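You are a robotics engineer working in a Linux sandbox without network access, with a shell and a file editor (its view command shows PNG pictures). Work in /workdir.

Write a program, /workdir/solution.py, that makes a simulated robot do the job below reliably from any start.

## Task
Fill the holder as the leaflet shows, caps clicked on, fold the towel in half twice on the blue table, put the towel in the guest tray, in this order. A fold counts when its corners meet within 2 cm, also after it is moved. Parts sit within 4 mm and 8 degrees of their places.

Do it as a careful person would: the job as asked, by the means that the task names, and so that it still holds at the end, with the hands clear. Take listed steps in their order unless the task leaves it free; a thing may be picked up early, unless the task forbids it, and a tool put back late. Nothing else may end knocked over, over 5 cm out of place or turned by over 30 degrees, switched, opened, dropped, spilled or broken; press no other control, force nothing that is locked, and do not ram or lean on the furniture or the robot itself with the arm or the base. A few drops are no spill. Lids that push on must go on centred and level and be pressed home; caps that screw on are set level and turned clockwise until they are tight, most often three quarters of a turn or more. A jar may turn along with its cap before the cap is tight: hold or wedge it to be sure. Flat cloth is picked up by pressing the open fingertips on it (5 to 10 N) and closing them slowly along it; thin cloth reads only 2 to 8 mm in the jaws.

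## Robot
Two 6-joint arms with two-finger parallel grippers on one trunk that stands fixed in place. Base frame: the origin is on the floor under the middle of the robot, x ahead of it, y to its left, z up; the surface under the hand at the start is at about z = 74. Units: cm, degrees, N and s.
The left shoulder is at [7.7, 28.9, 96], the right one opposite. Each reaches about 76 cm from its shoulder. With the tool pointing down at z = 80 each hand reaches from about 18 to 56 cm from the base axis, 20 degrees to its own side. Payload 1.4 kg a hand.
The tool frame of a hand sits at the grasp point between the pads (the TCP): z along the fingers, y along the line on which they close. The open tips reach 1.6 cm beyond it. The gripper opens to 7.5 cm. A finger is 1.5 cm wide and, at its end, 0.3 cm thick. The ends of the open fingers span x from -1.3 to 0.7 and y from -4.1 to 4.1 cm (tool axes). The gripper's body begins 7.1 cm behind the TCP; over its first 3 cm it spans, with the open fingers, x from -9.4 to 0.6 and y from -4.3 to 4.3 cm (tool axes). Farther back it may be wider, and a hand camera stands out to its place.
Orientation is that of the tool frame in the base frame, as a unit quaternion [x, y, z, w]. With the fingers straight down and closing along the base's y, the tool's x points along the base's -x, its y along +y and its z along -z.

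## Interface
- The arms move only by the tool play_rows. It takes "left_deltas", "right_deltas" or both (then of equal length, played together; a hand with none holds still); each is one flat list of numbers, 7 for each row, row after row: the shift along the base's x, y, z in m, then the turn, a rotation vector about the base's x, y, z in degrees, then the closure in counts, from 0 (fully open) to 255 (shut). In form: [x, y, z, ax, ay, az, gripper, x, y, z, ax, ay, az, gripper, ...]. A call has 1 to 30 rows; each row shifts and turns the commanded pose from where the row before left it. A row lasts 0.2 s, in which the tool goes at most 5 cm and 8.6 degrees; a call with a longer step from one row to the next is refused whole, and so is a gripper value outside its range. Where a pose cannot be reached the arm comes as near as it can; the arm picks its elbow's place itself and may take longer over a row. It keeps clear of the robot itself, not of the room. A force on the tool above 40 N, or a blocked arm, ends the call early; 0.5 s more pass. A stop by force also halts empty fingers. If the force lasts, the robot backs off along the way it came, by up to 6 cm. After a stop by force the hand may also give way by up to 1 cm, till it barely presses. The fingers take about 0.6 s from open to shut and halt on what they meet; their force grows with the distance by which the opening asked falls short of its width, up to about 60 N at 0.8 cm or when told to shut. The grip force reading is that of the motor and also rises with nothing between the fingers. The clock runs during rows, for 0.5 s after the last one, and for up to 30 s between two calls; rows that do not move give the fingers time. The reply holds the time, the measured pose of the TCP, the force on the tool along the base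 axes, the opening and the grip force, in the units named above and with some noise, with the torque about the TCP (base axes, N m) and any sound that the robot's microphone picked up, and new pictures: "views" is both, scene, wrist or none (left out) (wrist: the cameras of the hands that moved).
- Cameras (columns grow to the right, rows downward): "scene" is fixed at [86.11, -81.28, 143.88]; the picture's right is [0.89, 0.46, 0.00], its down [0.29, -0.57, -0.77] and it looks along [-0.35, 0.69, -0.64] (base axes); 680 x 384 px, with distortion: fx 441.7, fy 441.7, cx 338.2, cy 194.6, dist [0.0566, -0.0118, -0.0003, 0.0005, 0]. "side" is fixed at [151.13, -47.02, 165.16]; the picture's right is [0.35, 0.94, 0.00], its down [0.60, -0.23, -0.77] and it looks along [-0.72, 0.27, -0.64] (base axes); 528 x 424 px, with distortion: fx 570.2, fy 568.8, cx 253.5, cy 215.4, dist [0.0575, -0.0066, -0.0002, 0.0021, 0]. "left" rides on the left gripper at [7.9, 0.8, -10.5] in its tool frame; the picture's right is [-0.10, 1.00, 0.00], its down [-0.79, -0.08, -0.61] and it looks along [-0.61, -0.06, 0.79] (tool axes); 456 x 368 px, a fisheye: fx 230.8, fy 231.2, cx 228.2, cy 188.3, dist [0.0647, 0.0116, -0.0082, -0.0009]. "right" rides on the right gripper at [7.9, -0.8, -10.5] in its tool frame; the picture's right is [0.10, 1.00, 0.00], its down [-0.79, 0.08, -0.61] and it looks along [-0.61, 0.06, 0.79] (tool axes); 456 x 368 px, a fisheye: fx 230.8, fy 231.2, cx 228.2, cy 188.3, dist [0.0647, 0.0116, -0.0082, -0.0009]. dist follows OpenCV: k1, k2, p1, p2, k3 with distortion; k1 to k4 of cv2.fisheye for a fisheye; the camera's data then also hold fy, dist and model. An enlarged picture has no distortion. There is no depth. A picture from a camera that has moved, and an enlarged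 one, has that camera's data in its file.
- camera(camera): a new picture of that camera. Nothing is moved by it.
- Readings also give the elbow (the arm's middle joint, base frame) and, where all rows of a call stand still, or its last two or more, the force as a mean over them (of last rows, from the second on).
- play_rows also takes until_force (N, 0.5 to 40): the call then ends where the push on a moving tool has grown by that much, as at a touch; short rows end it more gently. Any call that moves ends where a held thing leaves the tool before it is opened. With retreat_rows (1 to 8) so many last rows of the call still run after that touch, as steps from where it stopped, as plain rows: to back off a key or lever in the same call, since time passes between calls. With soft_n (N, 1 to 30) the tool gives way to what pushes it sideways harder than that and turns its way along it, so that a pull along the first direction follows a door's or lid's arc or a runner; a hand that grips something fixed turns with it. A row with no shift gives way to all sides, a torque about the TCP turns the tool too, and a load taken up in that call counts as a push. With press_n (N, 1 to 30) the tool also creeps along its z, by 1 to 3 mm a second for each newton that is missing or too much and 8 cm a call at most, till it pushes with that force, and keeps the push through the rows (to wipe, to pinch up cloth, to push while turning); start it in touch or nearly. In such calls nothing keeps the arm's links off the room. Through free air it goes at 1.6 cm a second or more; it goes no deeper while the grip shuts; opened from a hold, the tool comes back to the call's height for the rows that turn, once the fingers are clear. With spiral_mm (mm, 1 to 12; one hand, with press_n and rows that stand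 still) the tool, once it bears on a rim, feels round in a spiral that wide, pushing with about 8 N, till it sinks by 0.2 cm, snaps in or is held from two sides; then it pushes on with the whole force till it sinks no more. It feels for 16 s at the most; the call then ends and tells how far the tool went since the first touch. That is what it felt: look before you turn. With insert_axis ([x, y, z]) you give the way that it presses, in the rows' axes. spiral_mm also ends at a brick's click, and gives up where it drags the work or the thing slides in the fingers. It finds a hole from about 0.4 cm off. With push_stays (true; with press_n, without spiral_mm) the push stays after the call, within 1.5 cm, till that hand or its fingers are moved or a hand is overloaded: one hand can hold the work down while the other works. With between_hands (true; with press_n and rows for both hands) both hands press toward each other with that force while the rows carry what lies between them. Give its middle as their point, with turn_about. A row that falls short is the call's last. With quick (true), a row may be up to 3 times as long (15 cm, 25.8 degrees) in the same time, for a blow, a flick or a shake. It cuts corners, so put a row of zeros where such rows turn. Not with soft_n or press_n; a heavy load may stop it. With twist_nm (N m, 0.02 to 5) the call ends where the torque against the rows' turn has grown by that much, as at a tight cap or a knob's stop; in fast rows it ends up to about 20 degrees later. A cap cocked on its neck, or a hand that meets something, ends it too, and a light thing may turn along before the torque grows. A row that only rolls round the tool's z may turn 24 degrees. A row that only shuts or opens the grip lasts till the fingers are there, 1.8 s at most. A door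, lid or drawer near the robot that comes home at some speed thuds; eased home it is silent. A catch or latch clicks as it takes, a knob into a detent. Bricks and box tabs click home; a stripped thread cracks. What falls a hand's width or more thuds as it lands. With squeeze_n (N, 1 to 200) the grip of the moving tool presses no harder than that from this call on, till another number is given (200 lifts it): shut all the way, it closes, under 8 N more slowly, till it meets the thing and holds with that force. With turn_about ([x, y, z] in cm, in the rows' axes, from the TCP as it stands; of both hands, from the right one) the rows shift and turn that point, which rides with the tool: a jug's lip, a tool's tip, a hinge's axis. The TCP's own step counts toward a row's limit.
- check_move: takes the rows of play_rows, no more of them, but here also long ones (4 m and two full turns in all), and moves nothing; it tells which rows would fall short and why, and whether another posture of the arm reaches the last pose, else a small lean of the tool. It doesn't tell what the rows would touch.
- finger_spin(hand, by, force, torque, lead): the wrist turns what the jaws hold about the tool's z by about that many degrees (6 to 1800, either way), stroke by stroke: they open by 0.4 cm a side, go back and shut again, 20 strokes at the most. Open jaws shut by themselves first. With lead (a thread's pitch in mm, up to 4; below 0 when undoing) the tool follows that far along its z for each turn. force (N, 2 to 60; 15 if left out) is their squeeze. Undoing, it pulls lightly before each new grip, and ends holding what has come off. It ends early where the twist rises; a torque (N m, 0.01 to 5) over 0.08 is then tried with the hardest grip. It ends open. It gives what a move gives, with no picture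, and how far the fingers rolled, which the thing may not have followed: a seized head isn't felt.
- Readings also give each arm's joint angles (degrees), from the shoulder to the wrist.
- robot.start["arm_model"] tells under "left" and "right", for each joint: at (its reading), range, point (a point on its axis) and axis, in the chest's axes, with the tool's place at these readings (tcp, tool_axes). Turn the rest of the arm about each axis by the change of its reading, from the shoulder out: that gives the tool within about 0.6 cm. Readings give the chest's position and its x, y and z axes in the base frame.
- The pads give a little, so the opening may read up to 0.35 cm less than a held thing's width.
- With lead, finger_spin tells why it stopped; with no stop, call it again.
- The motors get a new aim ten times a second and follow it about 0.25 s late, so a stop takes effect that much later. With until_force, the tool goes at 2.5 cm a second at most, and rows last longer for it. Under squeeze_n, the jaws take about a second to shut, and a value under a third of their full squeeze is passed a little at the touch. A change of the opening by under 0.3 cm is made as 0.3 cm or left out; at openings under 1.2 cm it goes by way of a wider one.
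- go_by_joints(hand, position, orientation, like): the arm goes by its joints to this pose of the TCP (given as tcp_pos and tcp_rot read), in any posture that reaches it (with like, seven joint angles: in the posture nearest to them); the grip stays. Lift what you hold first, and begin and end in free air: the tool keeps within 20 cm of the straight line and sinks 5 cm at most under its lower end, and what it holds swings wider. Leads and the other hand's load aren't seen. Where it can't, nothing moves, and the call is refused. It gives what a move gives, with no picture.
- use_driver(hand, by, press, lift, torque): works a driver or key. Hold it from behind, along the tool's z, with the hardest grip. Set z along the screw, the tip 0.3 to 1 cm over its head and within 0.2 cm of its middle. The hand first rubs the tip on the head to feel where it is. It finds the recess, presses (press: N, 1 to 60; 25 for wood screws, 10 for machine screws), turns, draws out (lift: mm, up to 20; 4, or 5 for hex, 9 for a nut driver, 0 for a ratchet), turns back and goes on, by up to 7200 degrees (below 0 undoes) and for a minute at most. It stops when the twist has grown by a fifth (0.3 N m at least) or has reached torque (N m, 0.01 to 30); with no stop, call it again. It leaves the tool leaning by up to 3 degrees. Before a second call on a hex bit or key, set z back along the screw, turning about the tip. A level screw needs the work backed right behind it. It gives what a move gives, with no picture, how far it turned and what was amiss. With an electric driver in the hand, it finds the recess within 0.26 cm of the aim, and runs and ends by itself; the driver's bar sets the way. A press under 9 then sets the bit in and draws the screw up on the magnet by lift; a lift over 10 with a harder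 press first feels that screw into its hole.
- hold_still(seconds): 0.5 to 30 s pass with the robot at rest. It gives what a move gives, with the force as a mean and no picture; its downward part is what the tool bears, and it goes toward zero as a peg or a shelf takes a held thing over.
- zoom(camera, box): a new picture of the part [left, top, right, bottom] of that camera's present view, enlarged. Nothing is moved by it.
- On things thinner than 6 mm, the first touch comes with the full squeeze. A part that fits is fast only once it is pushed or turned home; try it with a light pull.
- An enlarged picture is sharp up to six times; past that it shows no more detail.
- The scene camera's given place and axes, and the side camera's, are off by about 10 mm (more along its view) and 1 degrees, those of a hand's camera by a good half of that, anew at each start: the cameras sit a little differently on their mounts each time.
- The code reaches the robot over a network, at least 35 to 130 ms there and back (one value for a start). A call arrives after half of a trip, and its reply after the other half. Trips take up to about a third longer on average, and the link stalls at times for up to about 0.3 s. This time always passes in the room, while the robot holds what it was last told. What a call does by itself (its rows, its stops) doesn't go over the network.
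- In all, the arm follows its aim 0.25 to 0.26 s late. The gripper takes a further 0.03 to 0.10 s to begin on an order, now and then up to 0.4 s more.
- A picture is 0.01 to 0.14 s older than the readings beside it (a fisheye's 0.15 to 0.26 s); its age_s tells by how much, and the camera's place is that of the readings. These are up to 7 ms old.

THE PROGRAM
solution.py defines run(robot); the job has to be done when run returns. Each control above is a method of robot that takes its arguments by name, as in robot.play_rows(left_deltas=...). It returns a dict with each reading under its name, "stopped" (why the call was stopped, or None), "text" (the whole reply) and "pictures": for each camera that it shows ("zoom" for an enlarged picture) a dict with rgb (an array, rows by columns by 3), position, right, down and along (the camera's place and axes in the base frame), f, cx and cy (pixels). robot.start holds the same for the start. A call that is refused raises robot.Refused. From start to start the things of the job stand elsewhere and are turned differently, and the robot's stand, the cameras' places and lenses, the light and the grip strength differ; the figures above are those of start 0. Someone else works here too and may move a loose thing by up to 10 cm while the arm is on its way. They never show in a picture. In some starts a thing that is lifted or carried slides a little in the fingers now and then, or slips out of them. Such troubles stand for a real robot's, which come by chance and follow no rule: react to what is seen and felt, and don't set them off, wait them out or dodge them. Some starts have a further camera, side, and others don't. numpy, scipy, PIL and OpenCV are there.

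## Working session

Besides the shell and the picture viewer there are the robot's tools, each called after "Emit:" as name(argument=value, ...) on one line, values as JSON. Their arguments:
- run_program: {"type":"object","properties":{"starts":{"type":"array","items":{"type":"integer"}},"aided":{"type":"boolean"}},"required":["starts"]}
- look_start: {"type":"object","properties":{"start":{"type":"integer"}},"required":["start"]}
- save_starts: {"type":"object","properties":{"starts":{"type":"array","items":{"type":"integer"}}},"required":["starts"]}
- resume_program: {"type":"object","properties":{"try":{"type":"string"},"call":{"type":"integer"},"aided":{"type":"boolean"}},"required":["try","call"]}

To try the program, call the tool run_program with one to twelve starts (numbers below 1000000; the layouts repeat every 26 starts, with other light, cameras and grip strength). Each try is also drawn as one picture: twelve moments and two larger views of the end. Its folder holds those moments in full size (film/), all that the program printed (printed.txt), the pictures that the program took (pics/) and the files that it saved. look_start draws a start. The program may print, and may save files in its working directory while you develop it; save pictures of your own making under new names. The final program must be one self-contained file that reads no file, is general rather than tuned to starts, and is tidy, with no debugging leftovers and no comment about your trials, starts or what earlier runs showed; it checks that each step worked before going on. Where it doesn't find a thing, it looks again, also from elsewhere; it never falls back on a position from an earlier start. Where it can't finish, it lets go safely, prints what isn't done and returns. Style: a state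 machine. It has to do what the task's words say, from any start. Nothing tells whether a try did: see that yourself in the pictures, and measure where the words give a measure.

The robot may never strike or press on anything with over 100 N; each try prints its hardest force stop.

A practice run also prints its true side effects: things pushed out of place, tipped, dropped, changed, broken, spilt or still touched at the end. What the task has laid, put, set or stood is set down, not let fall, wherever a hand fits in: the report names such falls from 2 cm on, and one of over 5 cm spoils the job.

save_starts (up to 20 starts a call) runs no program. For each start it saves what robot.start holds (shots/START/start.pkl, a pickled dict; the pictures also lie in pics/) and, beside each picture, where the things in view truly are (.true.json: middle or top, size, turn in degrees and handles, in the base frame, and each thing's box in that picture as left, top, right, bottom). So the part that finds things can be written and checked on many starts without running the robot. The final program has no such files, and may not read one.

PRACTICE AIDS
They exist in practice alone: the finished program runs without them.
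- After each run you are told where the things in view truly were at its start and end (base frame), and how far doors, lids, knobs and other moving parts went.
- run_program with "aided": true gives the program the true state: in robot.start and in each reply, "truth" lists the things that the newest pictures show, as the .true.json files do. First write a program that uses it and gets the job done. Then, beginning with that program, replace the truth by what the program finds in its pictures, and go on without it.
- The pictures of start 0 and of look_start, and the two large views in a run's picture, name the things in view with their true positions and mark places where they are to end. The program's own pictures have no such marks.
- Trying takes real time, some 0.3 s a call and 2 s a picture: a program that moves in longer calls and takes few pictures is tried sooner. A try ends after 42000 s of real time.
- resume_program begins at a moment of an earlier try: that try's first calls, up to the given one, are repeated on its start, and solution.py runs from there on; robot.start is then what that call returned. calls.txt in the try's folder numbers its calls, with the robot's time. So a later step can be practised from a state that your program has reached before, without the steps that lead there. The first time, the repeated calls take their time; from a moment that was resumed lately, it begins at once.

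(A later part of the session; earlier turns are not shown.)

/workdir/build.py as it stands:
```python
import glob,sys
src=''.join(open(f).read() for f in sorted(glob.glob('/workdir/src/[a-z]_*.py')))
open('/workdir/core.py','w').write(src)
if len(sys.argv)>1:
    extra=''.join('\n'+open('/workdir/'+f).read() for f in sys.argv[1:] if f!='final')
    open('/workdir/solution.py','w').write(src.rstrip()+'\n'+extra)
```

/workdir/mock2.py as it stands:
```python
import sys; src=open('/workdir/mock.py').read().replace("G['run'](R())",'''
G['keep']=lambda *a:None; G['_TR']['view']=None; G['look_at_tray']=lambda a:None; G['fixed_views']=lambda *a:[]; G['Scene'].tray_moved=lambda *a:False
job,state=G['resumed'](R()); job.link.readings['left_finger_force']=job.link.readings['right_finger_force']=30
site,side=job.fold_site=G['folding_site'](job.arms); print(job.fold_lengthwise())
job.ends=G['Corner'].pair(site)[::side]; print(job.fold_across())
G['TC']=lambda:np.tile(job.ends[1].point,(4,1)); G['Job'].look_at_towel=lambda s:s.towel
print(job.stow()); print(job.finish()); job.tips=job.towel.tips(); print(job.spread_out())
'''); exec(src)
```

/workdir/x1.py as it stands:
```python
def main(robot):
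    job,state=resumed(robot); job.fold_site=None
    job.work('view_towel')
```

```bash
cd /workdir && ls && wc -l src/*.py && df -h . | tail -1 && python build.py dev.py x1.py && timeout 550 python mock2.py 058_start107 396 2>&1 | tail -15
```

```text
FILM
__pycache__
base.py
build.py
cal1.py
cal2.py
cal_obs.pkl
colstat.py
core.py
cs.py
cy.py
dev.py
e1.py
ed.py
f1.py
f2.py
ft.py
ft2.py
go1
hdr.py
lay.py
lg
lk.py
log.txt
lw
map.py
mj.py
mjall
mk.py
mock.py
mock2.py
mont.py
ms.py
mv.py
old.txt
old_g_towel.py
p1.py
p10.py
p11.py
p12.py
p13.py
p2.py
p3.py
p4.py
p5.py
p6.py
p7.py
p8.py
p9.py
pf.py
pics
q1.py
q10.py
q11.py
q12.py
q13.py
q14.py
q15.py
q16.py
q17.py
q18.py
q19.py
q2.py
q20.py
q21.py
q22.py
q23.py
q24.py
q25.py
q26.py
q27.py
q28.py
q29.py
q3.py
q30.py
q31.py
q32.py
q33.py
q4.py
q5.py
q6.py
q7.py
q8.py
q9.py
r1.py
r2.py
r3.py
r3all
r4.py
resume.txt
rp.py
runs
s1.py
s10.py
s11.py
s12.py
s13.py
s14.py
s15.py
s16.py
s17.py
s18.py
s19.py
s2.py
s20.py
s21.py
s22.py
s23.py
s24.py
s3.py
s4.py
s5.py
s6.py
s7.py
s8.py
s9.py
see.py
sh1
shots
solution.py
src
src_016
src_058
src_061
src_062
src_063
src_078
src_080
st.py
start0
surveys.txt
t1.py
t2.py
tb.py
tb2.py
tb3.py
tl
tr.py
tw.py
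v
variants.txt
vw.py
wh.py
x1.py
x2.py
x3.py
x4.py
x5.py
x_fold1.py
x_transfer.py
xh.py
xv.py
   199 src/a_geometry.py
   421 src/b_vision.py
   172 src/c_calibration.py
   466 src/d_scene.py
   326 src/e_arm.py
   332 src/f_holder.py
   201 src/g_towel.py
   367 src/h_strokes.py
   315 src/i_folding.py
   317 src/j_job.py
  3116 total
/dev/vda        252G   32G   51G  39% /
view_towel
view_towel
view_towel
Done: the holder is filled and the folded towel lies in the tray.
None
view_towel
```

```bash
cd /workdir && cat src/i_folding.py
```

```text
# ---------------------------------------------------------------------------------------------
# Handling the towel
# ---------------------------------------------------------------------------------------------

# How far the upper corners are set back from the lower ones, along and outward, at the end that stays and at the flap.
SETBACKS = np.array([(-0.1, -0.35), (0.6, -1.1)])
FLIP_LEAN = 10
RETRY_LEANS = (0, 4, -4, 8)


def nip_of(arm):
    return place(arm.pose @ shift(NIP))


def pinching(arm):
    return arm.load is None and arm.closure > 250


def holds_cloth(arm):
    return pinching(arm) and arm.gap > 0.01 and arm.reading('finger_force') > 1.5


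def check_hold(arms):
    if not all(map(holds_cloth, arms)):
        raise Trouble('the towel has slipped from the fingers')


def fine_way(arm, poses):
    """The fingertips' way, as read, in straight legs on which the wrist's joints turn evenly and so keep to their ranges."""
    def quartered(points):
        return np.r_[np.concatenate(np.linspace(points[:-1], points[1:], 4, endpoint=False, axis=1)), points[-1:]]

    way = arm.linkage.tool(quartered(np.r_[[arm.linkage.solve(arm.command)[0]], arm.aim_for(np.array(poses))]))
    way = np.r_[[arm.command], way[1:]] @ shift(NIP)
    way[:, :3, 3] = quartered(place(way[::4]))
    return way


def sweep(paths, speed=3.0, held=True):
    """Leads the fingertips of one hand or both through their poses, in step."""
    ways = {arm: fine_way(arm, poses) for arm, poses in paths.items()}
    steps = np.array([difference(way[:-1], way[1:]) for way in ways.values()])
    time = np.r_[0, np.cumsum(np.maximum(norm(steps[..., :3]) / speed, norm(steps[..., 3:]) / 7).max(0) + 1e-6)]
    moments = np.interp(eased(int(np.ceil(1.32 * time[-1]))) * time[-1], time, np.arange(len(time)))
    legs = np.minimum(moments.astype(int), len(time) - 2)
    rows = {arm: arm.rows(np.concatenate([between(way[leg], way[leg + 1], [moment - leg]) for leg, moment in zip(legs, moments)])
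                          @ shift(-NIP)) for arm, way in ways.items()}
    reply = next(iter(paths)).link.play(rows)
    if reply['stopped']:
        raise Trouble(f'the hands stopped: {reply["stopped"]}')
    if held:
        check_hold(paths)


def note_lag(arms):
    """The lag that friction has left will be much the same after a further move in the same direction."""
    for arm in arms:
        arm.lag = (arm.linkage.solve(arm.command)[0] - arm.reach(arm.pose)[0]).clip(-2 * PLAY, 2 * PLAY)


def sight_corner(arm, corner, layers, reach=2.5):
    """Looks where a corner lies. If the picture of the strip ends short of it, the opposite corner tells."""
    view = arm.look()
    seen = corner.fitted([view], layers, reach)
    if layers == 2 and view.label_at(carry(seen.pose, [-0.5, 0, 1])) == UNSEEN:
        seen = corner.opposite().fitted([view], layers, reach).opposite()
    if seen.score < FLAT - 0.15:
        raise Trouble('a corner of the towel does not lie as it did')
    return seen


class Pinch:
    """A hand that takes the hem beside a corner. It looks from the first pose and pinches in the stance of the second."""

    def __init__(self, arm, grip, corner, poses, facing=0):
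        self.arm, self.grip, self.corner, self.facing, self.outlook = arm, grip, corner, facing, poses[0]
        self.stance = inverse(corner.hem(facing).frames(grip.start)[1]) @ poses[1]
        self.planned_heading, self.poses, self.stray = corner.heading, None, None

    def aim(self):
        self.corner = sight_corner(self.arm, self.corner, self.grip.layers)

    def hover(self):
        """Brings the open fingertips just over the hem. After a miss the hand leans a little otherwise."""
        arm, grip = self.arm, self.grip
        arm.rise()
        arm.travel(self.outlook, grip.opening)
        self.aim()
        rows = grip.outer_finger + (0, 0, 0, RETRY_LEANS[arm.misses % 4], 0)
        hems = [Corner(shift(self.corner.point) @ turn(2, heading), self.corner.side).hem(self.facing)
                for heading in (self.corner.heading, self.planned_heading)]
        ways = [np.c_[rows[:, :3], np.minimum(rows[:, 3], grip.lean + more)] for more in (15, 7, 0)]
        choices = [hem.frames(way) @ shift(np.outer(grip.gaps / 2, [0, -hem.side, 0])) @ turn(1, tilt) @ self.stance
                   for tilt in (0, -7, 7) for hem in hems for way in ways]
        self.poses = max(choices, key=lambda poses: min(0.5, *arm.reach(np.r_[poses, raised(poses[:1], 4)])[1]))
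        arm.line(raised(self.poses[0], 4))
        arm.approach(raised(self.poses[0], 1.8))

    def pressing(self):
        """The rows that set the fingertips down and press, and those that close them slowly."""
        arm, grip = self.arm, self.grip
        touch = arm.bearing(self.poses[0], NIP, 0)
        poses = np.array([arm.bearing(pose, NIP, grip.press) for pose in self.poses])
        down = np.r_[between(arm.command, touch, [0, 0.4, 0.75, 1]), between(touch, poses[0], [0, 0.5, 1])]
        return arm.rows(down), arm.rows(np.r_[poses, poses[[-1, -1]]], np.r_[grip.gaps[1:], 0, 0])

    def note_stray(self):
        """How far along the hem and outward the fingertips have come down beside their aim."""
        hem = self.corner.hem(self.facing)
        along, outward, _ = (nip_of(self.arm) - carry(self.poses[0], NIP)) @ hem.pose[:3, :3]
        self.stray = np.array([along, hem.side * outward, 0, 0, 0])


class TipPinch(Pinch):
    """A hand that takes the tip at which a course begins; after a miss it tries farther in, or for the top layer lower down."""

    def __init__(self, course, footprint):
        super().__init__(course.arm, course.grip, course.hem, course.poses()[[2, 0]])
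        self.footprint = footprint

    def aim(self):
        if self.poses is None:
            if not self.footprint.still_there(self.arm.look()):
                raise Trouble('the towel has been moved')
        elif self.grip is TOP_GRIP:
            self.corner = Corner(raised(self.corner.pose, -0.6), self.corner.side)
        else:
            self.corner = self.corner.moved(0, -0.7)


def take_hold(*pinches):
    link = pinches[0].arm.link
    for _ in range(3):
        for pinch in sorted(pinches, key=lambda pinch: pinch.arm.parked):
            pinch.hover()
        arms = [pinch.arm for pinch in pinches]
        down, closing = zip(*(pinch.pressing() for pinch in pinches))
        if link.play(dict(zip(arms, down)), squeeze_n=200)['stopped']:
            raise Trouble('the fingers have met something on their way down')
        for pinch in pinches:
            pinch.note_stray()
        if link.play(dict(zip(arms, closing)))['stopped']:
            link.play({arm: [[0, 0, 0, 0, 0, 0, 255]] for arm in arms})
        for arm in arms:
            arm.misses = 0 if holds_cloth(arm) else arm.misses + 1
        pinches = [pinch for pinch in pinches if pinch.arm.misses]
        if not pinches:
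            return
        for pinch in pinches:
            pinch.arm.grip(1.5)
    raise Trouble('the fingers have missed the towel')


def release(arms, opening=3.0, ways_out=None):
    """Opens slowly, so that the hem unbends, draws the fingers out from under it and goes up."""
    for _ in range(3):
        rows = {arm: np.c_[np.zeros((6, 6)), np.linspace(arm.closure, closure_for(opening), 7)[1:]] for arm in arms}
        if not arms[0].link.play(rows)['stopped']:
            break
    if ways_out:
        sweep(dict(zip(arms, ways_out)), 1.0, held=False)
    for arm in arms:
        arm.rise(1.5)


def stretch(arms):
    """Draws the hands apart till the towel is taut between them, and eases off. Gives their distance."""
    left, right = arms
    way = unit((nip_of(left) - nip_of(right)) * (1, 1, 0))

    def widen(by):
        left.link.play({arm: [np.r_[way * by / 400 * arm.linkage.side, 0, 0, 0, 255]] * 2 for arm in arms})
        check_hold(arms)
        return norm(nip_of(left) - nip_of(right))

    spans = [0, widen(1.5)]
    while spans[-1] - spans[-2] > 0.8 and spans[-1] < DIAGONAL - 3:
        spans.append(widen(1.5))
    return spans[-1] - 0.3


def spread_out(courses, footprint, site, depth):
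    take_hold(*(TipPinch(course, footprint) for course in courses))
    sweep({course.arm: course.poses()[1:] for course in courses})
    lay_out(courses, site, depth)


def lay_out(holds, site, depth):
    """Draws the towel taut as it hangs at the end of these courses, and lays it out away from the robot."""
    arms = [hold.arm for hold in holds]
    courses = plan_laying(holds, site, depth, stretch(arms))
    sweep({course.arm: course.poses()[:1] for course in courses})
    sweep({course.arm: course.poses()[1:] for course in courses}, 2.5)
    release(arms)


def shake_out(course, footprint):
    """Lets the towel hang from one hand, which untangles it, and lays it down at full length."""
    arm, poses = course.arm, course.poses()
    arm.other.park()
    take_hold(TipPinch(course, footprint))
    sweep({arm: poses[1:7]}, 4)
    sweep({arm: poses[7:]})
    release([arm])


def fold_lengthwise(courses, corners, site, flap_side, least):
    """Hangs the towel from the ends of a long edge, lays half of it down and sets these corners on the lower ones.

    The upper half will run on the inside of the second fold, so it is set back a little from the flap's end.
    Gives the middle of the strip's open side; if the lower edge does not come to lie flat, the towel is left hanging.
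    """
    arms = [course.arm for course in courses]
    pinches = [Pinch(course.arm, HEM_GRIP, corner, course.poses(), course.facing) for course, corner in zip(courses, corners)]
    take_hold(*pinches)
    sweep({course.arm: course.poses()[2:len(PEEL) + 1] for course in courses})
    lower = Corner.pair(site, LONG + 0.6)

    def follow(rows, speed, setbacks=SETBACKS):
        ends = [corner.moved(*setback) for corner, setback in zip(lower, setbacks[::-flap_side])]
        sweep({course.arm: hem_course(course.arm, course.facing, (end, rows + pinch.stray)).poses(course.costs.argmin())
               for course, pinch, end in zip(courses, pinches, ends)}, speed)

    follow(FIRST_FOLD[:-4], 2, 0 * SETBACKS)
    for look in range(4):
        seen = [corner.fitted([arm.look()], 1, 4 if look else 6, 20) for arm, corner in zip(arms, lower)]
        length = norm(seen[0].point - seen[1].point)
        hung_short = not look and carry(inverse(site), place(edge_between(*seen)))[0] > 3
        if min(corner.score for corner in seen) < least or abs(length - LONG) > 1.5 or hung_short:
            follow(FIRST_FOLD[[-7, -9, 0]], 2)
            return None
        expected, lower = lower, Corner.pair(edge_between(*seen), length)
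        if look and max(norm(corner.point - before.point) for corner, before in zip(lower, expected)) < 1:
            break
        follow(FIRST_FOLD[[-4]], 1.5, 0 * SETBACKS)
    follow(FIRST_FOLD[-3:-1], 1.5)
    note_lag(arms)
    follow(FIRST_FOLD[-1:], 1)
    release(arms)
    return edge_between(*lower)


def fold_across(arms, flap, end):
    """Flips one end of the strip onto the other; half way, the hand looks where that one lies by now."""
    course = cheapest(Course.along(arm, STRIP_GRIP.opening, (flap, SECOND_FOLD)) for arm in arms)
    arm, pinch = course.arm, Pinch(course.arm, STRIP_GRIP, flap, course.poses())
    arm.other.park()
    take_hold(pinch)

    def arc_to(corner):
        arc, landing = SECOND_FOLD[2:], Corner(corner.pose, flap.side).moved(-0.3, LONG)
        from_flap, to_end = pinch.corner.frames(arc), landing.frames(arc + pinch.stray * (1, -1, 0, 0, 0))
        shares = np.linspace(0, 1.1, len(arc)).clip(0, 1)
        frames = np.concatenate([between(a, b, [share]) for a, b, share in zip(from_flap, to_end, shares)])
        way = Course(arm, frames @ turn(0, flap.side * FLIP_LEAN * shares), arc[:, 4], 3, leans=flap.side * LEANS[2:])
        return way.poses(course.costs.argmin())

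    sweep({arm: arc_to(end)[:7]}, 2.5)
    arm.catch_up()
    end = sight_corner(arm, end, 2, 4)
    poses = arc_to(end)
    sweep({arm: poses[7:-2]}, 2)
    note_lag([arm])
    sweep({arm: poses[-2:-1]}, 1.5)
    release([arm], 3.0, [poses[-1:]])


def take_stack(arms, corner):
    """Lifts the folded towel by the end with its corners. Gives the arm and its stance."""
    courses = [Course.along(arm, STACK_GRIP.opening, (corner, LIFT_STACK)) for arm in arms]
    costs = np.array([course.costs + Berth(course.arm, corner.side).costs for course in courses])
    index, stance = np.unravel_index(costs.argmin(), costs.shape)
    if np.isinf(costs.min()):
        raise Trouble('no arm reaches from the towel to the tray')
    arm, poses = arms[index], courses[index].poses(stance)
    arm.other.park()
    take_hold(Pinch(arm, STACK_GRIP, corner, poses))
    sweep({arm: poses[2:]})
    arm.catch_up()
    return arm, stance


def lay_stack(arm, side, stance):
    """Swings the hanging stack over the tray and lays it in. Gives the heading of its short edges."""
    scene = arm.scene
    for _ in range(3):
        poses, corner = Berth(arm, side).plan(stance)
        sweep({arm: swing_to(arm, poses[0])})
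        if not scene.tray_moved([arm.look()] + fixed_views(arm.link, scene)):
            break
    sweep({arm: poses[1:]}, 2)
    release([arm], 4.0)
    return corner.heading


def put_down(arms):
    """Brings whatever the hands still hold well over the table, lowers it as far as there is room, and lets go of it."""
    paths = {}
    for arm in arms:
        height = max(0, (load_foot(arm)[2] if arm.load else nip_of(arm)[2] - 3) - TABLE_Z)
        inward = np.clip(17 - arm.scene.inset(nip_of(arm)), 0, 2 * height) * arm.scene.table[:3, 1]
        paths[arm] = [arm.pose]
        for step in (inward * (arm.load is None), -height * UP):
            way = shift(np.linspace(0, step, 24)) @ paths[arm][-1]
            paths[arm].append(way[np.argmin(np.r_[np.isfinite(effort(arm, way[1:], 3.5)), False])])
    try:
        sweep(paths, held=False)
    finally:
        for arm in arms:
            arm.load = None
        release(arms, 4.2)
```

```bash
cd /workdir && cat src/j_job.py && cat src/e_arm.py
```

```text
# ---------------------------------------------------------------------------------------------
# The state machine
# ---------------------------------------------------------------------------------------------

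MOST_UNFOLDINGS = 50
MOST_TRIES = 4


class Job:
    def __init__(self, robot):
        self.link = Link(robot)
        self.scene, self.arms = unknown_scene(self.link)
        self.way = self.missing = None
        self.troubles = self.searches = self.picks = self.folds = self.refolds = self.tries = 0
        self.towel = self.tips = self.top = self.ends = self.open_side = self.laid_at = None
        self.spread_site = self.fold_site = self.lane = None
        self.unfoldings, self.let_go_at = [], []
        self.surveyed = self.shifted = False
        self.chance = np.random.default_rng(0)

    def survey(self):
        """Maps the table with all cameras and calibrates the arms on it."""
        scene, arms = self.scene, self.arms = unknown_scene(self.link)
        views = []
        for camera in self.link.fixed_cameras:
            views.append(scene.view(camera, self.link.picture(camera)))
            scene.observe(views[-1])
        views += [arm.look() for arm in arms]
        for ahead in grid([45], [0, 25, -25], [TABLE_Z]):
            views += look_with_either(arms, ahead, 0.3) if scene.holder_mark is None else []
        if scene.holder_mark is None:
            raise Trouble('the holder is not to be seen')
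        scene.find_fixtures(views)
        for arm in arms[::-1]:
            arm.other.park()
            holder = place(scene.holder)
            things = np.mean([scene.foot(thing) for thing in scene.things if thing.support > 0.45] or [holder], 0)
            targets = [things, holder] if arm.hand == 'left' else [holder, carry(scene.holder, [20, -12, 0])]
            views += filter(None, (look_at(arm, target) for target in (targets + [(things + holder) / 2]) * 2))
        scene.find_fixtures(views)
        if scene.table is None or scene.tray is None or len(scene.last_known) > 2:
            raise Trouble('the pictures give no clear map of the table')
        self.surveyed = True
        return 'choose'

    def target(self, kind):
        """Where a thing of this kind goes next, and the bottle that a cap would go on."""
        if kind != CAP:
            return self.scene.hole(kind), None
        bottle = next(bottle for bottle in map(self.scene.seated, BOTTLES[3::-1]) if not bottle.capped)
        return self.scene.foot(bottle) + CAP_SEAT * UP, bottle

    def choose(self):
        """Bottles first, then caps; the far end of the holder before the near one."""
        scene = self.scene
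        wanted = [kind for kind in BOTTLES[::-1] if not scene.seated(kind)]
        if not wanted and all(scene.seated(kind).capped for kind in BOTTLES[:4]):
            return 'inspect'
        self.missing = next((kind for kind in wanted or [CAP] if not scene.loose(kind)), None)
        if self.missing is not None:
            return 'search'
        ways = [plan_carry(self.arms, thing, *self.target(kind)) for kind in wanted or [CAP] for thing in scene.loose(kind)]
        ways = [way for way in ways if way]
        if not ways:
            raise Trouble('there is no way to grip the things that are left')
        self.way = min(ways, key=lambda way: way.cost - 6 * way.thing.kind + 5 * way.thing.failures)
        return 'pick' if self.picks < 60 else 'give_up'

    def search(self):
        self.searches += 1
        target = self.scene.place_to_search(self.missing)
        if (target is None or self.searches > 10) and self.missing == CAP and not self.shifted:
            return 'shift_towel'
        if target is None or self.searches > 50:
            return 'give_up'
        look_with_either(self.arms, target, 0.3)
        return 'choose'

    def pick(self):
        self.picks += 1
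        self.way.thing.failures += 1
        pick_up(self.way)
        return 'put'

    def put(self):
        if not self.way.final:
            set_down(self.way)
        elif self.way.thing.kind == CAP:
            press_cap(self.way, self.target(CAP)[1])
        else:
            seat_bottle(self.way)
        return 'choose'

    def recover(self):
        """After trouble: find out what the hands still hold, get clear of the work and look."""
        self.lay_towel_down()
        self.unfoldings.append('setback')
        for arm in self.arms:
            if arm.load and arm.gap < width_of(arm.load.kind) - 0.9:
                self.scene.lose(arm.load, load_foot(arm))
                arm.load = None
            if arm.load and self.way.snapped:
                self.target(CAP)[1].capped = True
                let_go(arm)
            arm.rise()
            if arm.load:
                return 'replan'
        return 'survey' if not self.surveyed else 'choose' if self.scene.sought else 'view_towel'

    def lay_towel_down(self):
        """A towel that is left hanging might slide off the table, so one hand lays it out as after a shake."""
        holding = [arm for arm in self.arms if holds_cloth(arm)]
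        hangs = self.lane is not None and any(nip_of(arm)[2] > TABLE_Z + 14 for arm in holding)
        course = plan_rescue(holding, self.lane) if hangs else None
        if course:
            course.arm.other.grip(4.2, 3)
            course.arm.other.park()
            sweep({course.arm: course.poses()})
            release([course.arm])
            self.laid_at, self.tries = self.lane.mean(0), MOST_TRIES
        elif any(map(pinching, self.arms)):
            put_down(list(filter(pinching, self.arms)))

    def replan(self):
        """The hand still holds its load: it tries once more, then sets the thing down to grip it anew."""
        way, arm = self.way, self.way.arm
        check_load(arm)
        target, bottle = self.target(arm.load.kind)
        held = {(arm, way.slant): (0, way.pick)}
        again = cheapest_carry(way.thing, held, target, grasp_options([arm], arm.load.kind, target, 1.0, [bottle]), True)
        if again is None or way.setbacks:
            again = relay([arm], way.thing, held) or relay([arm], way.thing, held, None, 90) or again
        if again is None:
            raise Trouble(f'there is no place for the {NAMES[arm.load.kind]}')
        self.way, again.setbacks = again, way.setbacks + 1
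        return 'put'

    def look_at_towel(self):
        scene = self.scene
        around = self.towel.middle if self.towel else scene.heap.mean(0) if len(scene.heap) else spot_towel(self.arms)
        around, self.laid_at = at_height(around, TABLE_Z) if self.laid_at is None else self.laid_at, None
        self.towel = survey_towel(self.arms, around, 2 ** self.folds)
        return self.towel

    def best_tips(self):
        """The towel's tips, those first that are most like corners; chance keeps a vain try from repeating."""
        return sorted(self.tips, key=lambda tip: self.chance.normal(0, 0.1) + 0.5 * self.just_held(tip)
                      - tip.likeness - norm(tip.point - self.towel.middle) / 25)

    def just_held(self, tip):
        return any(norm((tip.point - nip)[:2]) < 8 for nip in self.let_go_at)

    @property
    def stuck(self):
        """Whether the last two tries have both ended in a setback."""
        return self.unfoldings[-3:].count('setback') > 1

    def shift_towel(self):
        """A cap that is nowhere to be seen may lie under the towel."""
        scene, towel = self.scene, self.look_at_towel()
        self.tips = towel.tips()
        lanes = carry(sites(scene, 28, 16)[0], [(8, 9, 0), (8, -9, 0)])
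        lanes = lanes[np.argsort(abs(norm(lanes.mean(1) - towel.middle) - 30) + abs(scene.inset(lanes) - 19).max(1))[:3]]
        course = plan_shake(self.arms, self.best_tips(), lanes)
        if course is None:
            raise Trouble('no tip of the towel is within reach')
        shake_out(course, towel)
        self.shifted, self.laid_at = True, lanes[0].mean(0)
        scene.find_heap(self.look_at_towel().views + fixed_views(self.link, scene))
        scene.search_anew(CAP, towel.middle)
        return 'choose'

    def inspect(self):
        """Looks whether the holder is filled as it should be; from then on only the towel and the tray matter."""
        scene = self.scene
        views = [view for kind in (ORANGE, PINK) for view in look_with_either(self.arms, scene.hole(kind) + 4 * UP, 0.5)]
        for bottle in map(scene.seated, BOTTLES):
            if scene.absent(views, bottle):
                scene.lose(bottle, scene.foot(bottle))
                return 'choose'
        scene.things, scene.sought = [thing for thing in scene.things if thing.seated], ()
        self.troubles, self.unfoldings = 0, []
        look_at_tray(self.arms)
        return 'view_towel'

    def view_towel(self):
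        """Judges from the towel's outline how far the folding has got. An untidy towel is opened and folded again."""
        towel = self.look_at_towel()
        if self.scene.tray_moved(towel.views) or self.fold_site is None:
            self.spread_site, self.fold_site = spreading_site(self.arms), folding_site(self.arms)
            self.lane = shaking_lane(self.scene, *self.spread_site)
        self.tips, self.top = towel.tips(), None
        if self.folds:
            near_side, depth, length, least_depth = towel.box(self.open_side)
            self.ends = Corner.pair(near_side, length)[::self.fold_site[1]]
            in_tray = self.scene.within_tray(towel.points).min() > -2
            leeway = 1.5 + in_tray + 0.3 * self.refolds
            neat = least_depth > SHORT / 2 - 0.8 * leeway and depth < FOLDED_DEPTH + 0.7 * in_tray + leeway and self.tries < MOST_TRIES
            if neat and self.folds == 2 and abs(length - LONG / 2 - 0.5) < leeway:
                return 'finish' if in_tray else 'stow'
            if neat and abs(length - LONG - 1) < leeway:
                self.folds = 1
                return 'fold_across'
            self.refolds += 1
            self.top = LAYER * np.clip(round(LONG * SHORT / towel.area), 2, 4) + TRAY_FLOOR * in_tray
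        self.folds = self.tries = 0
        if len(self.unfoldings) >= MOST_UNFOLDINGS:
            return 'give_up'
        return 'shake_out' if self.top else 'fold_lengthwise'

    def shake_out(self):
        """A towel that is folded, or that has stayed doubled through an earlier shake, is taken by its top layer."""
        top = self.top or 2 * LAYER * (self.unfoldings.count('shake') % 2)
        tips = self.best_tips()
        course = plan_shake(self.arms, tips, [self.lane], top) or plan_shake(self.arms, tips, halves(self.lane), top)
        if course is None and self.unfoldings[-3:] == ['setback'] * 3:
            return 'give_up'
        if course is None:
            raise Trouble('no tip of the towel is within reach')
        self.unfoldings.append('shake')
        self.let_go_at = [place(course.poses()[0])]
        shake_out(course, self.towel)
        self.laid_at, self.let_go_at = self.lane.mean(0), []
        return 'view_towel'

    def spread_out(self):
        """Lifts the towel by two tips that lie far apart; those that hung lowest the last time are the surest."""
        site, depth = self.spread_site
        least = 0.1 if self.unfoldings[-1:] == ['shake'] else 0.65
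        pairs = [pair for pair in combinations(self.tips, 2) if norm(pair[0].point - pair[1].point) > SHORT + 3
                 and self.towel.promise(*pair) > (2 if all(map(self.just_held, pair)) else least)]
        uphill = site[:3, 0] * 0.03 * (self.unfoldings[-1:] != ['shake'])
        pairs.sort(key=lambda pair: (pair[0].point + pair[1].point) @ uphill - self.towel.promise(*pair) + self.chance.normal(0, 0.05))
        plans = (plan_spread(self.arms, pair, site) for pair in pairs)
        courses = next(filter(None, plans), None) if 'shake' in self.unfoldings[-5:] and not self.stuck else None
        if courses is None:
            return 'shake_out'
        self.unfoldings.append('spread')
        self.let_go_at = [place(course.poses()[0]) for course in courses]
        spread_out(courses, self.towel, site, depth)
        self.let_go_at = [nip_of(arm) for arm in self.arms]
        self.laid_at = carry(site, [depth / 2, 0, 0])
        return 'view_towel'

    def fold_lengthwise(self):
        site, flap_side = self.fold_site
        worth_trying = self.towel.area > 0.45 * LONG * SHORT and self.unfoldings[-3:] != ['fold'] * 3 and not self.stuck
        least = 0.85 - 0.01 * len(self.unfoldings)
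        plan = plan_fold(self.arms, self.towel, self.best_tips(), site, least) if worth_trying else None
        if plan is None:
            return 'spread_out'
        self.unfoldings.append('fold')
        edge = fold_lengthwise(*plan, site, flap_side, least + 0.1)
        if edge is None:
            lay_out(plan[0], *self.spread_site)
            self.let_go_at = [nip_of(arm) for arm in self.arms]
            self.laid_at = carry(self.spread_site[0], [SHORT / 2, 0, 0])
        else:
            self.folds, self.open_side, self.laid_at = 1, azimuth(edge[:3, 0]), carry(edge, [SHORT / 4, 0, 0])
        return 'view_towel'

    def fold_across(self):
        self.tries += 1
        fold_across(self.arms, *self.ends)
        self.tries = 0
        self.folds, self.laid_at = 2, carry(self.ends[1].pose, [SHORT / 4, -self.ends[1].side * LONG / 4, 0])
        return 'view_towel'

    def stow(self):
        corner = self.ends[1]
        self.tries += 1
        look_at_tray(self.arms)
        arm, stance = take_stack(self.arms, corner)
        self.open_side = lay_stack(arm, corner.side, stance)
        self.tries, self.laid_at = 0, place(self.scene.tray) + 0.8 * UP
        return 'view_towel'

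    def finish(self):
        self.withdraw()
        print('Done: the holder is filled and the folded towel lies in the tray.')

    def give_up(self):
        self.withdraw()
        for kind in BOTTLES:
            bottle = self.scene.seated(kind)
            if bottle is None:
                print(f'Not done: the {NAMES[kind]} is not in the holder.')
            if kind != PURPLE and not (bottle and bottle.capped):
                print(f'Not done: the {NAMES[kind]} has no cap on.')
        print('Not done: the towel does not lie neatly folded in the tray.')

    def withdraw(self):
        """Sets down what the hands still hold and takes them away from the work."""
        for arm in self.arms:
            try:
                if arm.load or pinching(arm):
                    put_down([arm])
                arm.park()
            except Trouble as trouble:
                print(f'The {arm.hand} arm stays where it is: {trouble}.')

    STATES = ('survey', 'choose', 'search', 'pick', 'put', 'recover', 'replan', 'shift_towel', 'inspect', 'view_towel',
              'shake_out', 'spread_out', 'fold_lengthwise', 'fold_across', 'stow', 'finish', 'give_up')

    def work(self, state):
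        """Runs the states, each of which names the next one."""
        while state in self.STATES:
< truncated lines 308-348 >
...e(count + 1) / count
    return share + 0.6 * share * (1 - share) * (2 * share - 1)


class Link:
    """The connection to the robot, with its newest readings."""

    def __init__(self, robot):
        self.robot = robot
        self.readings = dict(robot.start)
        self.fixed_cameras = [camera for camera in ('side', 'scene') if camera in robot.start['pictures']]
        self.snaps = 0

    def call(self, control, **arguments):
        try:
            reply = getattr(self.robot, control)(**arguments)
        except self.robot.Refused as refusal:
            raise Trouble(f'{control} was refused: {refusal}') from refusal
        self.readings.update(reply)
        self.snaps += 'snap' in str(reply.get('heard'))
        return reply

    def picture(self, camera):
        return self.call('camera', camera=camera)['pictures'][camera]

    def play(self, rows, **options):
        """Plays rows for one arm or both, and goes on after one that falls a little short. Gives the last reply."""
        start = shortfall = 0
        while True:
            parts = {arm: np.array(part[start:start + 30], float) for arm, part in rows.items()}
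            reply = self.call('play_rows', **{f'{arm.hand}_deltas': part.ravel().tolist() for arm, part in parts.items()}, **options)
            short = {hand: (int(row), float(cm) + float(degrees) / 8) for hand, row, cm, degrees in FELL_SHORT.findall(reply['text'])}
            played = min([30] + [row for row, _ in short.values()])
            for arm, part in parts.items():
                arm.follow(part[:played], reply['stopped'] or '', short.get(arm.hand, (0, 0))[1])
            start, shortfall = start + played, shortfall + sum(amount for _, amount in short.values())
            if shortfall > 3 and not reply['stopped']:
                return {**reply, 'stopped': 'the way is out of reach'}
            if reply['stopped'] or start >= max(map(len, rows.values())):
                return reply


class Arm:
    def __init__(self, hand, link, scene):
        self.hand, self.link, self.scene = hand, link, scene
        self.calibration = scene.calibration
        self.linkage = self.calibration.linkages[hand]
        self.home = tool_pose([20, 50 * self.linkage.side, 100], 55 * self.linkage.side, 15)
        self.closure, self.misses = 0.0, 0
        self.drift = np.eye(4)
        self.command, self.lag, self.sense = self.read_pose, np.zeros(6), np.ones(6)
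        self.load = self.grasp = self.other = None

    def reading(self, name):
        return self.link.readings[f'{self.hand}_{name}']

    @property
    def angles(self):
        return self.linkage.angles(self.reading('joint angles'))

    @property
    def gap(self):
        return self.reading('finger_gap')

    @property
    def read_pose(self):
        pose = shift(self.reading('tcp_pos'))
        pose[:3, :3] = Rotation.from_quat(self.reading('tcp_rot')).as_matrix()
        return pose

    @property
    def pose(self):
        """Where the tool truly is."""
        error = self.calibration.true_links(self.hand, self.angles)[6] @ inverse(self.linkage.tool(self.angles))
        return self.drift @ error @ self.read_pose

    def follow(self, rows, stopped, shortfall):
        """Keeps track of the commanded pose and closure through rows that have been played."""
        way = [self.command]
        for row in rows:
            way += [stepped(way[-1], row[:6] * ROW_UNITS * share) for share in (0.25, 0.5, 0.75, 1)]
        self.command, self.closure = way[-1], rows[-1, 6]
        step = difference(self.command, self.read_pose)
        pressing = norm(step[:3]) + norm(step[3:]) / 8 > shortfall + 1.2
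        if "row's line" in stopped:
            self.command = min(way, key=lambda pose: norm(place(pose) - place(self.read_pose)))
        elif stopped or (shortfall and not pressing):
            self.command = self.read_pose

    def catch_up(self):
        """In free air the tool rests near its command; where it does not, the command was misjudged."""
        step = difference(self.command, self.read_pose)
        astray = norm(step[:3]) > 0.9 or norm(step[3:]) > 3
        if astray:
            self.command = self.read_pose
        return astray

    def heading_to(self, point):
        return azimuth(point - self.linkage.base)

    def reach(self, poses):
        """Joint readings for true poses, and the slack that they leave."""
        return self.calibration.angles_for(self.hand, inverse(self.drift) @ poses)

    def balls(self, angles, opening, loaded=True, as_read=False):
        """Centres and radii of balls that fill the arm, the hand and its load."""
        links = self.linkage.links(angles) if as_read else self.drift @ self.calibration.true_links(self.hand, angles)
        parts = [(1, np.array([[0, 0, 17, 4.8], [0, 0, 26.4, 8]])), (2, grid([0, 8, 16, 24], [0], [5], [3.8])),
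                 (3, np.array([[0, 0, 0, 4], [5, 0, -7.4, 3.2]])), (6, hand_balls(opening, self.linkage.side))]
        if loaded and self.load is not None:
            heights = (0.85,) if self.load.kind == CAP else (1.2, 3.5, 5.8)
            parts.append((6, np.c_[carry(self.grasp, np.outer(heights, UP)), np.full(len(heights), 1.7)]))
        centres = np.concatenate([carry(links[..., link, :, :], balls[:, :3]) for link, balls in parts], -2)
        return centres, np.concatenate([balls[:, 3] for _, balls in parts])

    def body_room(self, angles, opening, guard=0.9):
        """Clearance from the robot's body, truly and as the robot's own guard reckons it."""
        centres, radii = self.balls(angles, opening)
        guarded = body_gap(self.balls(angles, opening, as_read=True)[0]) - guard
        between_fingers = body_gap(place(self.linkage.tool(angles))) - 1.2 - guard
        return np.minimum((np.minimum(body_gap(centres), guarded) - radii).min(-1), between_fingers)

    def room(self, angles):
        """Clearance in transit: above all loose things, and away from the leaflet and the robot."""
        centres, radii = self.balls(angles, self.gap)
        theirs, their_radii = self.other.balls(self.other.angles, self.other.gap)
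        theirs, their_radii = theirs[their_radii > 1.3], their_radii[their_radii > 1.3]
        gap = np.minimum(centres[..., 2] - CEILING, self.scene.gap(centres, self.scene.things) - 1)
        gap = np.minimum(gap, (norm(centres[..., None, :] - theirs) - their_radii).min(-1) - 2)
        return np.minimum((gap - radii).min(-1), self.body_room(angles, self.gap))

    def route(self, goal):
        """Joint waypoints from here to the goal angles that keep clear of everything."""
        start, shares = self.angles, np.linspace(0, 1, 13)[:, None]
        needed = min(0.8, *(self.room(np.array([start, goal])) - 0.4))
        if self.room(start + (goal - start) * shares).min() >= needed:
            return [start, goal]
        middle = self.calibration.true_links(self.hand, (start + goal) / 2)[6]
        heading, vias = self.heading_to(place(middle)), []
        for out, up, tilt in grid([0, -8, 8, -16, 16], [0, 4, 8, 14, 20], [0, 15, 35]):
            via, slack = self.reach(stepped(middle, np.r_[level(heading) * out + UP * up, level(heading - 90) * tilt]))
            if slack > 1:
                vias.append(via)
        for via in sorted(vias, key=lambda via: norm(via - start) + norm(via - goal)):
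            if self.room(np.r_[start + (via - start) * shares, via + (goal - via) * shares]).min() >= needed:
                return [start, via, goal]
        raise Trouble(f'the {self.hand} arm has no free route')

    def rows(self, read_poses, opening=None):
        """Rows that lead through these poses (as read); the fingers go to the opening on the way."""
        steps = difference(read_poses[:-1], read_poses[1:]) / ROW_UNITS
        closure = self.closure if opening is None else closure_for(opening)
        return np.c_[steps, np.full(len(steps), closure)]

    @staticmethod
    def row_count(read_poses, speed):
        """How many rows a finely sampled way needs at this speed (cm a row)."""
        steps = difference(read_poses[:-1], read_poses[1:])
        longest = np.maximum(norm(steps[:, :3]) / min(speed, 4.6), norm(steps[:, 3:]) / 8).max()
        return int(np.ceil(1.32 * longest * len(steps) + 1e-6))

    def play(self, rows, **options):
        """Plays rows; a stop that was not asked for is trouble."""
        reply = self.link.play({self: rows}, **options)
        stopped = reply['stopped'] or ''
        if stopped and ('left the tool' in stopped or 'until_force' not in options):
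            raise Trouble(f'the {self.hand} arm stopped: {stopped}')
        return reply

    def travel(self, goal, opening=None):
        """Goes through free air to a pose above the loose things."""
        self.drift = np.eye(4)
        angles, slack = self.reach(goal)
        if slack < -1:
            raise Trouble(f'the {self.hand} arm cannot reach that pose')
        self.lag = np.zeros(6)
        self.catch_up()
        self.pass_through(np.array(self.route(angles)), opening)
        if self.catch_up():
            self.line(goal)

    def pass_through(self, waypoints, opening):
        way = np.r_[0, np.cumsum(norm(np.diff(waypoints, axis=0)) + 1e-6)]
        ahead = difference(self.linkage.tool(waypoints[0]), self.command)

        def poses(shares):
            angles = np.stack([np.interp(shares * way[-1], way, joint) for joint in waypoints.T], -1)
            return np.array([stepped(pose, ahead * (1 - share)) for pose, share in zip(self.linkage.tool(angles), shares)])

        self.play(self.rows(poses(eased(self.row_count(poses(np.linspace(0, 1, 41)), 4.6))), opening))

    def aim_for(self, goal):
        """The joint angles to command for a true pose, given the lag that friction was seen to leave."""
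        angles, slack = self.reach(goal)
        if np.min(slack) < -4:
            raise Trouble(f'the {self.hand} arm cannot reach that pose')
        return angles + self.lag

    def leg(self, start, end, speed):
        return between(start, end, eased(self.row_count(np.array([start, end]), speed)))[1:]

    def line_rows(self, goal, speed=2.5, opening=None):
        poses = self.leg(self.command, self.linkage.tool(self.aim_for(goal)), speed)
        return self.rows(np.concatenate([[self.command], poses]), opening)

    def line(self, goal, speed=2.5, opening=None, **options):
        return self.play(self.line_rows(goal, speed, opening), **options)

    def pass_by(self, goals):
        """Goes through true poses that lie close together, one to a row."""
        return self.play(self.rows(np.concatenate([[self.command], self.linkage.tool(self.aim_for(np.array(goals)))])))

    def approach(self, goal, speed=2.0):
        """Comes down to a pose with each joint turning its usual way at the end, so that its lag repeats."""
        now, angles = self.linkage.solve(self.command)[0], self.aim_for(goal)
        if not self.lag.any():
            self.sense = np.sign(angles - self.aim_for(raised(goal, 1.0)))
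            self.sense[[0, 4, 5]] = 1, -1, 1
        via, end = self.linkage.tool(np.array([angles - self.sense * np.maximum(self.sense * (angles - now), PLAY), angles]))
        self.play(self.rows(np.concatenate([[self.command], self.leg(self.command, via, 2), [via], self.leg(via, end, speed)])))
        if norm(self.miss(goal)) > 1.6:
            raise Trouble(f'something holds the {self.hand} arm back')
        self.lag = angles - self.reach(self.pose)[0]

    def miss(self, goal):
        return place(self.pose) - place(goal)

    def bearing(self, goal, point, force):
        """The command at which the tool, in this true pose, bears down on one of its points with a force."""
        angles = self.aim_for(goal)
        return self.linkage.tool(angles + self.linkage.strain(angles, carry(self.linkage.tool(angles), point), -force * UP))

    def push(self, start, point, forces):
        """From the command `start`, at which it just touches, the tool bears down on a point with these forces."""
        angles = self.linkage.solve(start)[0]
        strain = self.linkage.strain(angles, carry(start @ inverse(self.pose), point), -UP)
        count = self.row_count(self.linkage.tool(angles + np.outer(np.linspace(*forces, 5), strain)), 1.2)
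        poses = self.linkage.tool(angles + np.outer(np.linspace(*forces, count + 1), strain))
        return self.play(self.rows(np.concatenate([[self.command], poses[1:]])))

    def grip(self, opening, rows=1, **options):
        closures = np.linspace(self.closure, closure_for(opening), rows + 1)[1:]
        return self.play(np.c_[np.zeros((rows, 6)), closures], **options)

    def lifted(self, pose, opening, loaded=True):
        """The pose straight above this one at which hand and load are over the loose things."""
        balls = hand_balls(opening, self.linkage.side)
        lowest = (carry(pose, balls[:, :3])[..., 2] - balls[:, 3]).min(-1)
        if loaded and self.load is not None:
            lowest = np.minimum(lowest, place(pose @ self.grasp)[..., 2] - 0.5)
        return raised(pose, np.maximum(CEILING + 1.0 - lowest, 0))

    def rise(self, speed=2.5):
        """Straight up out of the work, as far as needed and as far as the arm can; but first away from the robot's beam."""
        pose = self.pose
        way = between(pose, self.lifted(pose, self.gap), np.linspace(0, 1, 11))
        way = way[:max(1, np.argmin(np.r_[self.reach(way)[1] > -2, False]))]
        room = self.body_room(self.reach(way)[0], self.gap).min()
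        if room < -0.4:
            way = shift((0.5 - room) * unit(place(pose) - place(pose).clip((0, -35, 0), (8, 35, 200)))) @ way
            self.line(way[0], speed)
        if norm(place(way[-1]) - place(pose)) > 0.5:
            self.line(way[-1], speed)

    @property
    def parked(self):
        return norm(self.miss(self.home)) < 4

    def park(self):
        if not self.parked:
            self.rise()
            self.travel(self.home)

    def look(self):
        """Takes a picture with the hand's camera and lets the scene take it in."""
        calibration = self.calibration
        view = self.scene.view(self.hand, self.link.picture(self.hand), self.angles)
        self.drift = np.eye(4)
        if self.gap > FULL_OPENING - 0.05:
            calibration.add_fingertips(view, self.read_pose)
        covers = [] if self.load is None else hulls_of(view, shape_of(self.load.kind), self.pose @ self.grasp)
        view.seen = self.scene.observe(view, covers)
        calibration.aim(view)
        drift = twist(calibration.values[calibration.blocks[self.hand][calibration.DRIFT]])
        self.drift = view.pose @ drift @ inverse(view.pose)
        return view


def unknown_scene(link):
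    """A scene of which nothing is known yet, and the two arms in it."""
    scene = Scene()
    left, right = arms = [Arm(hand, link, scene) for hand in HANDS]
    left.other, right.other = right, left
    return scene, arms
```

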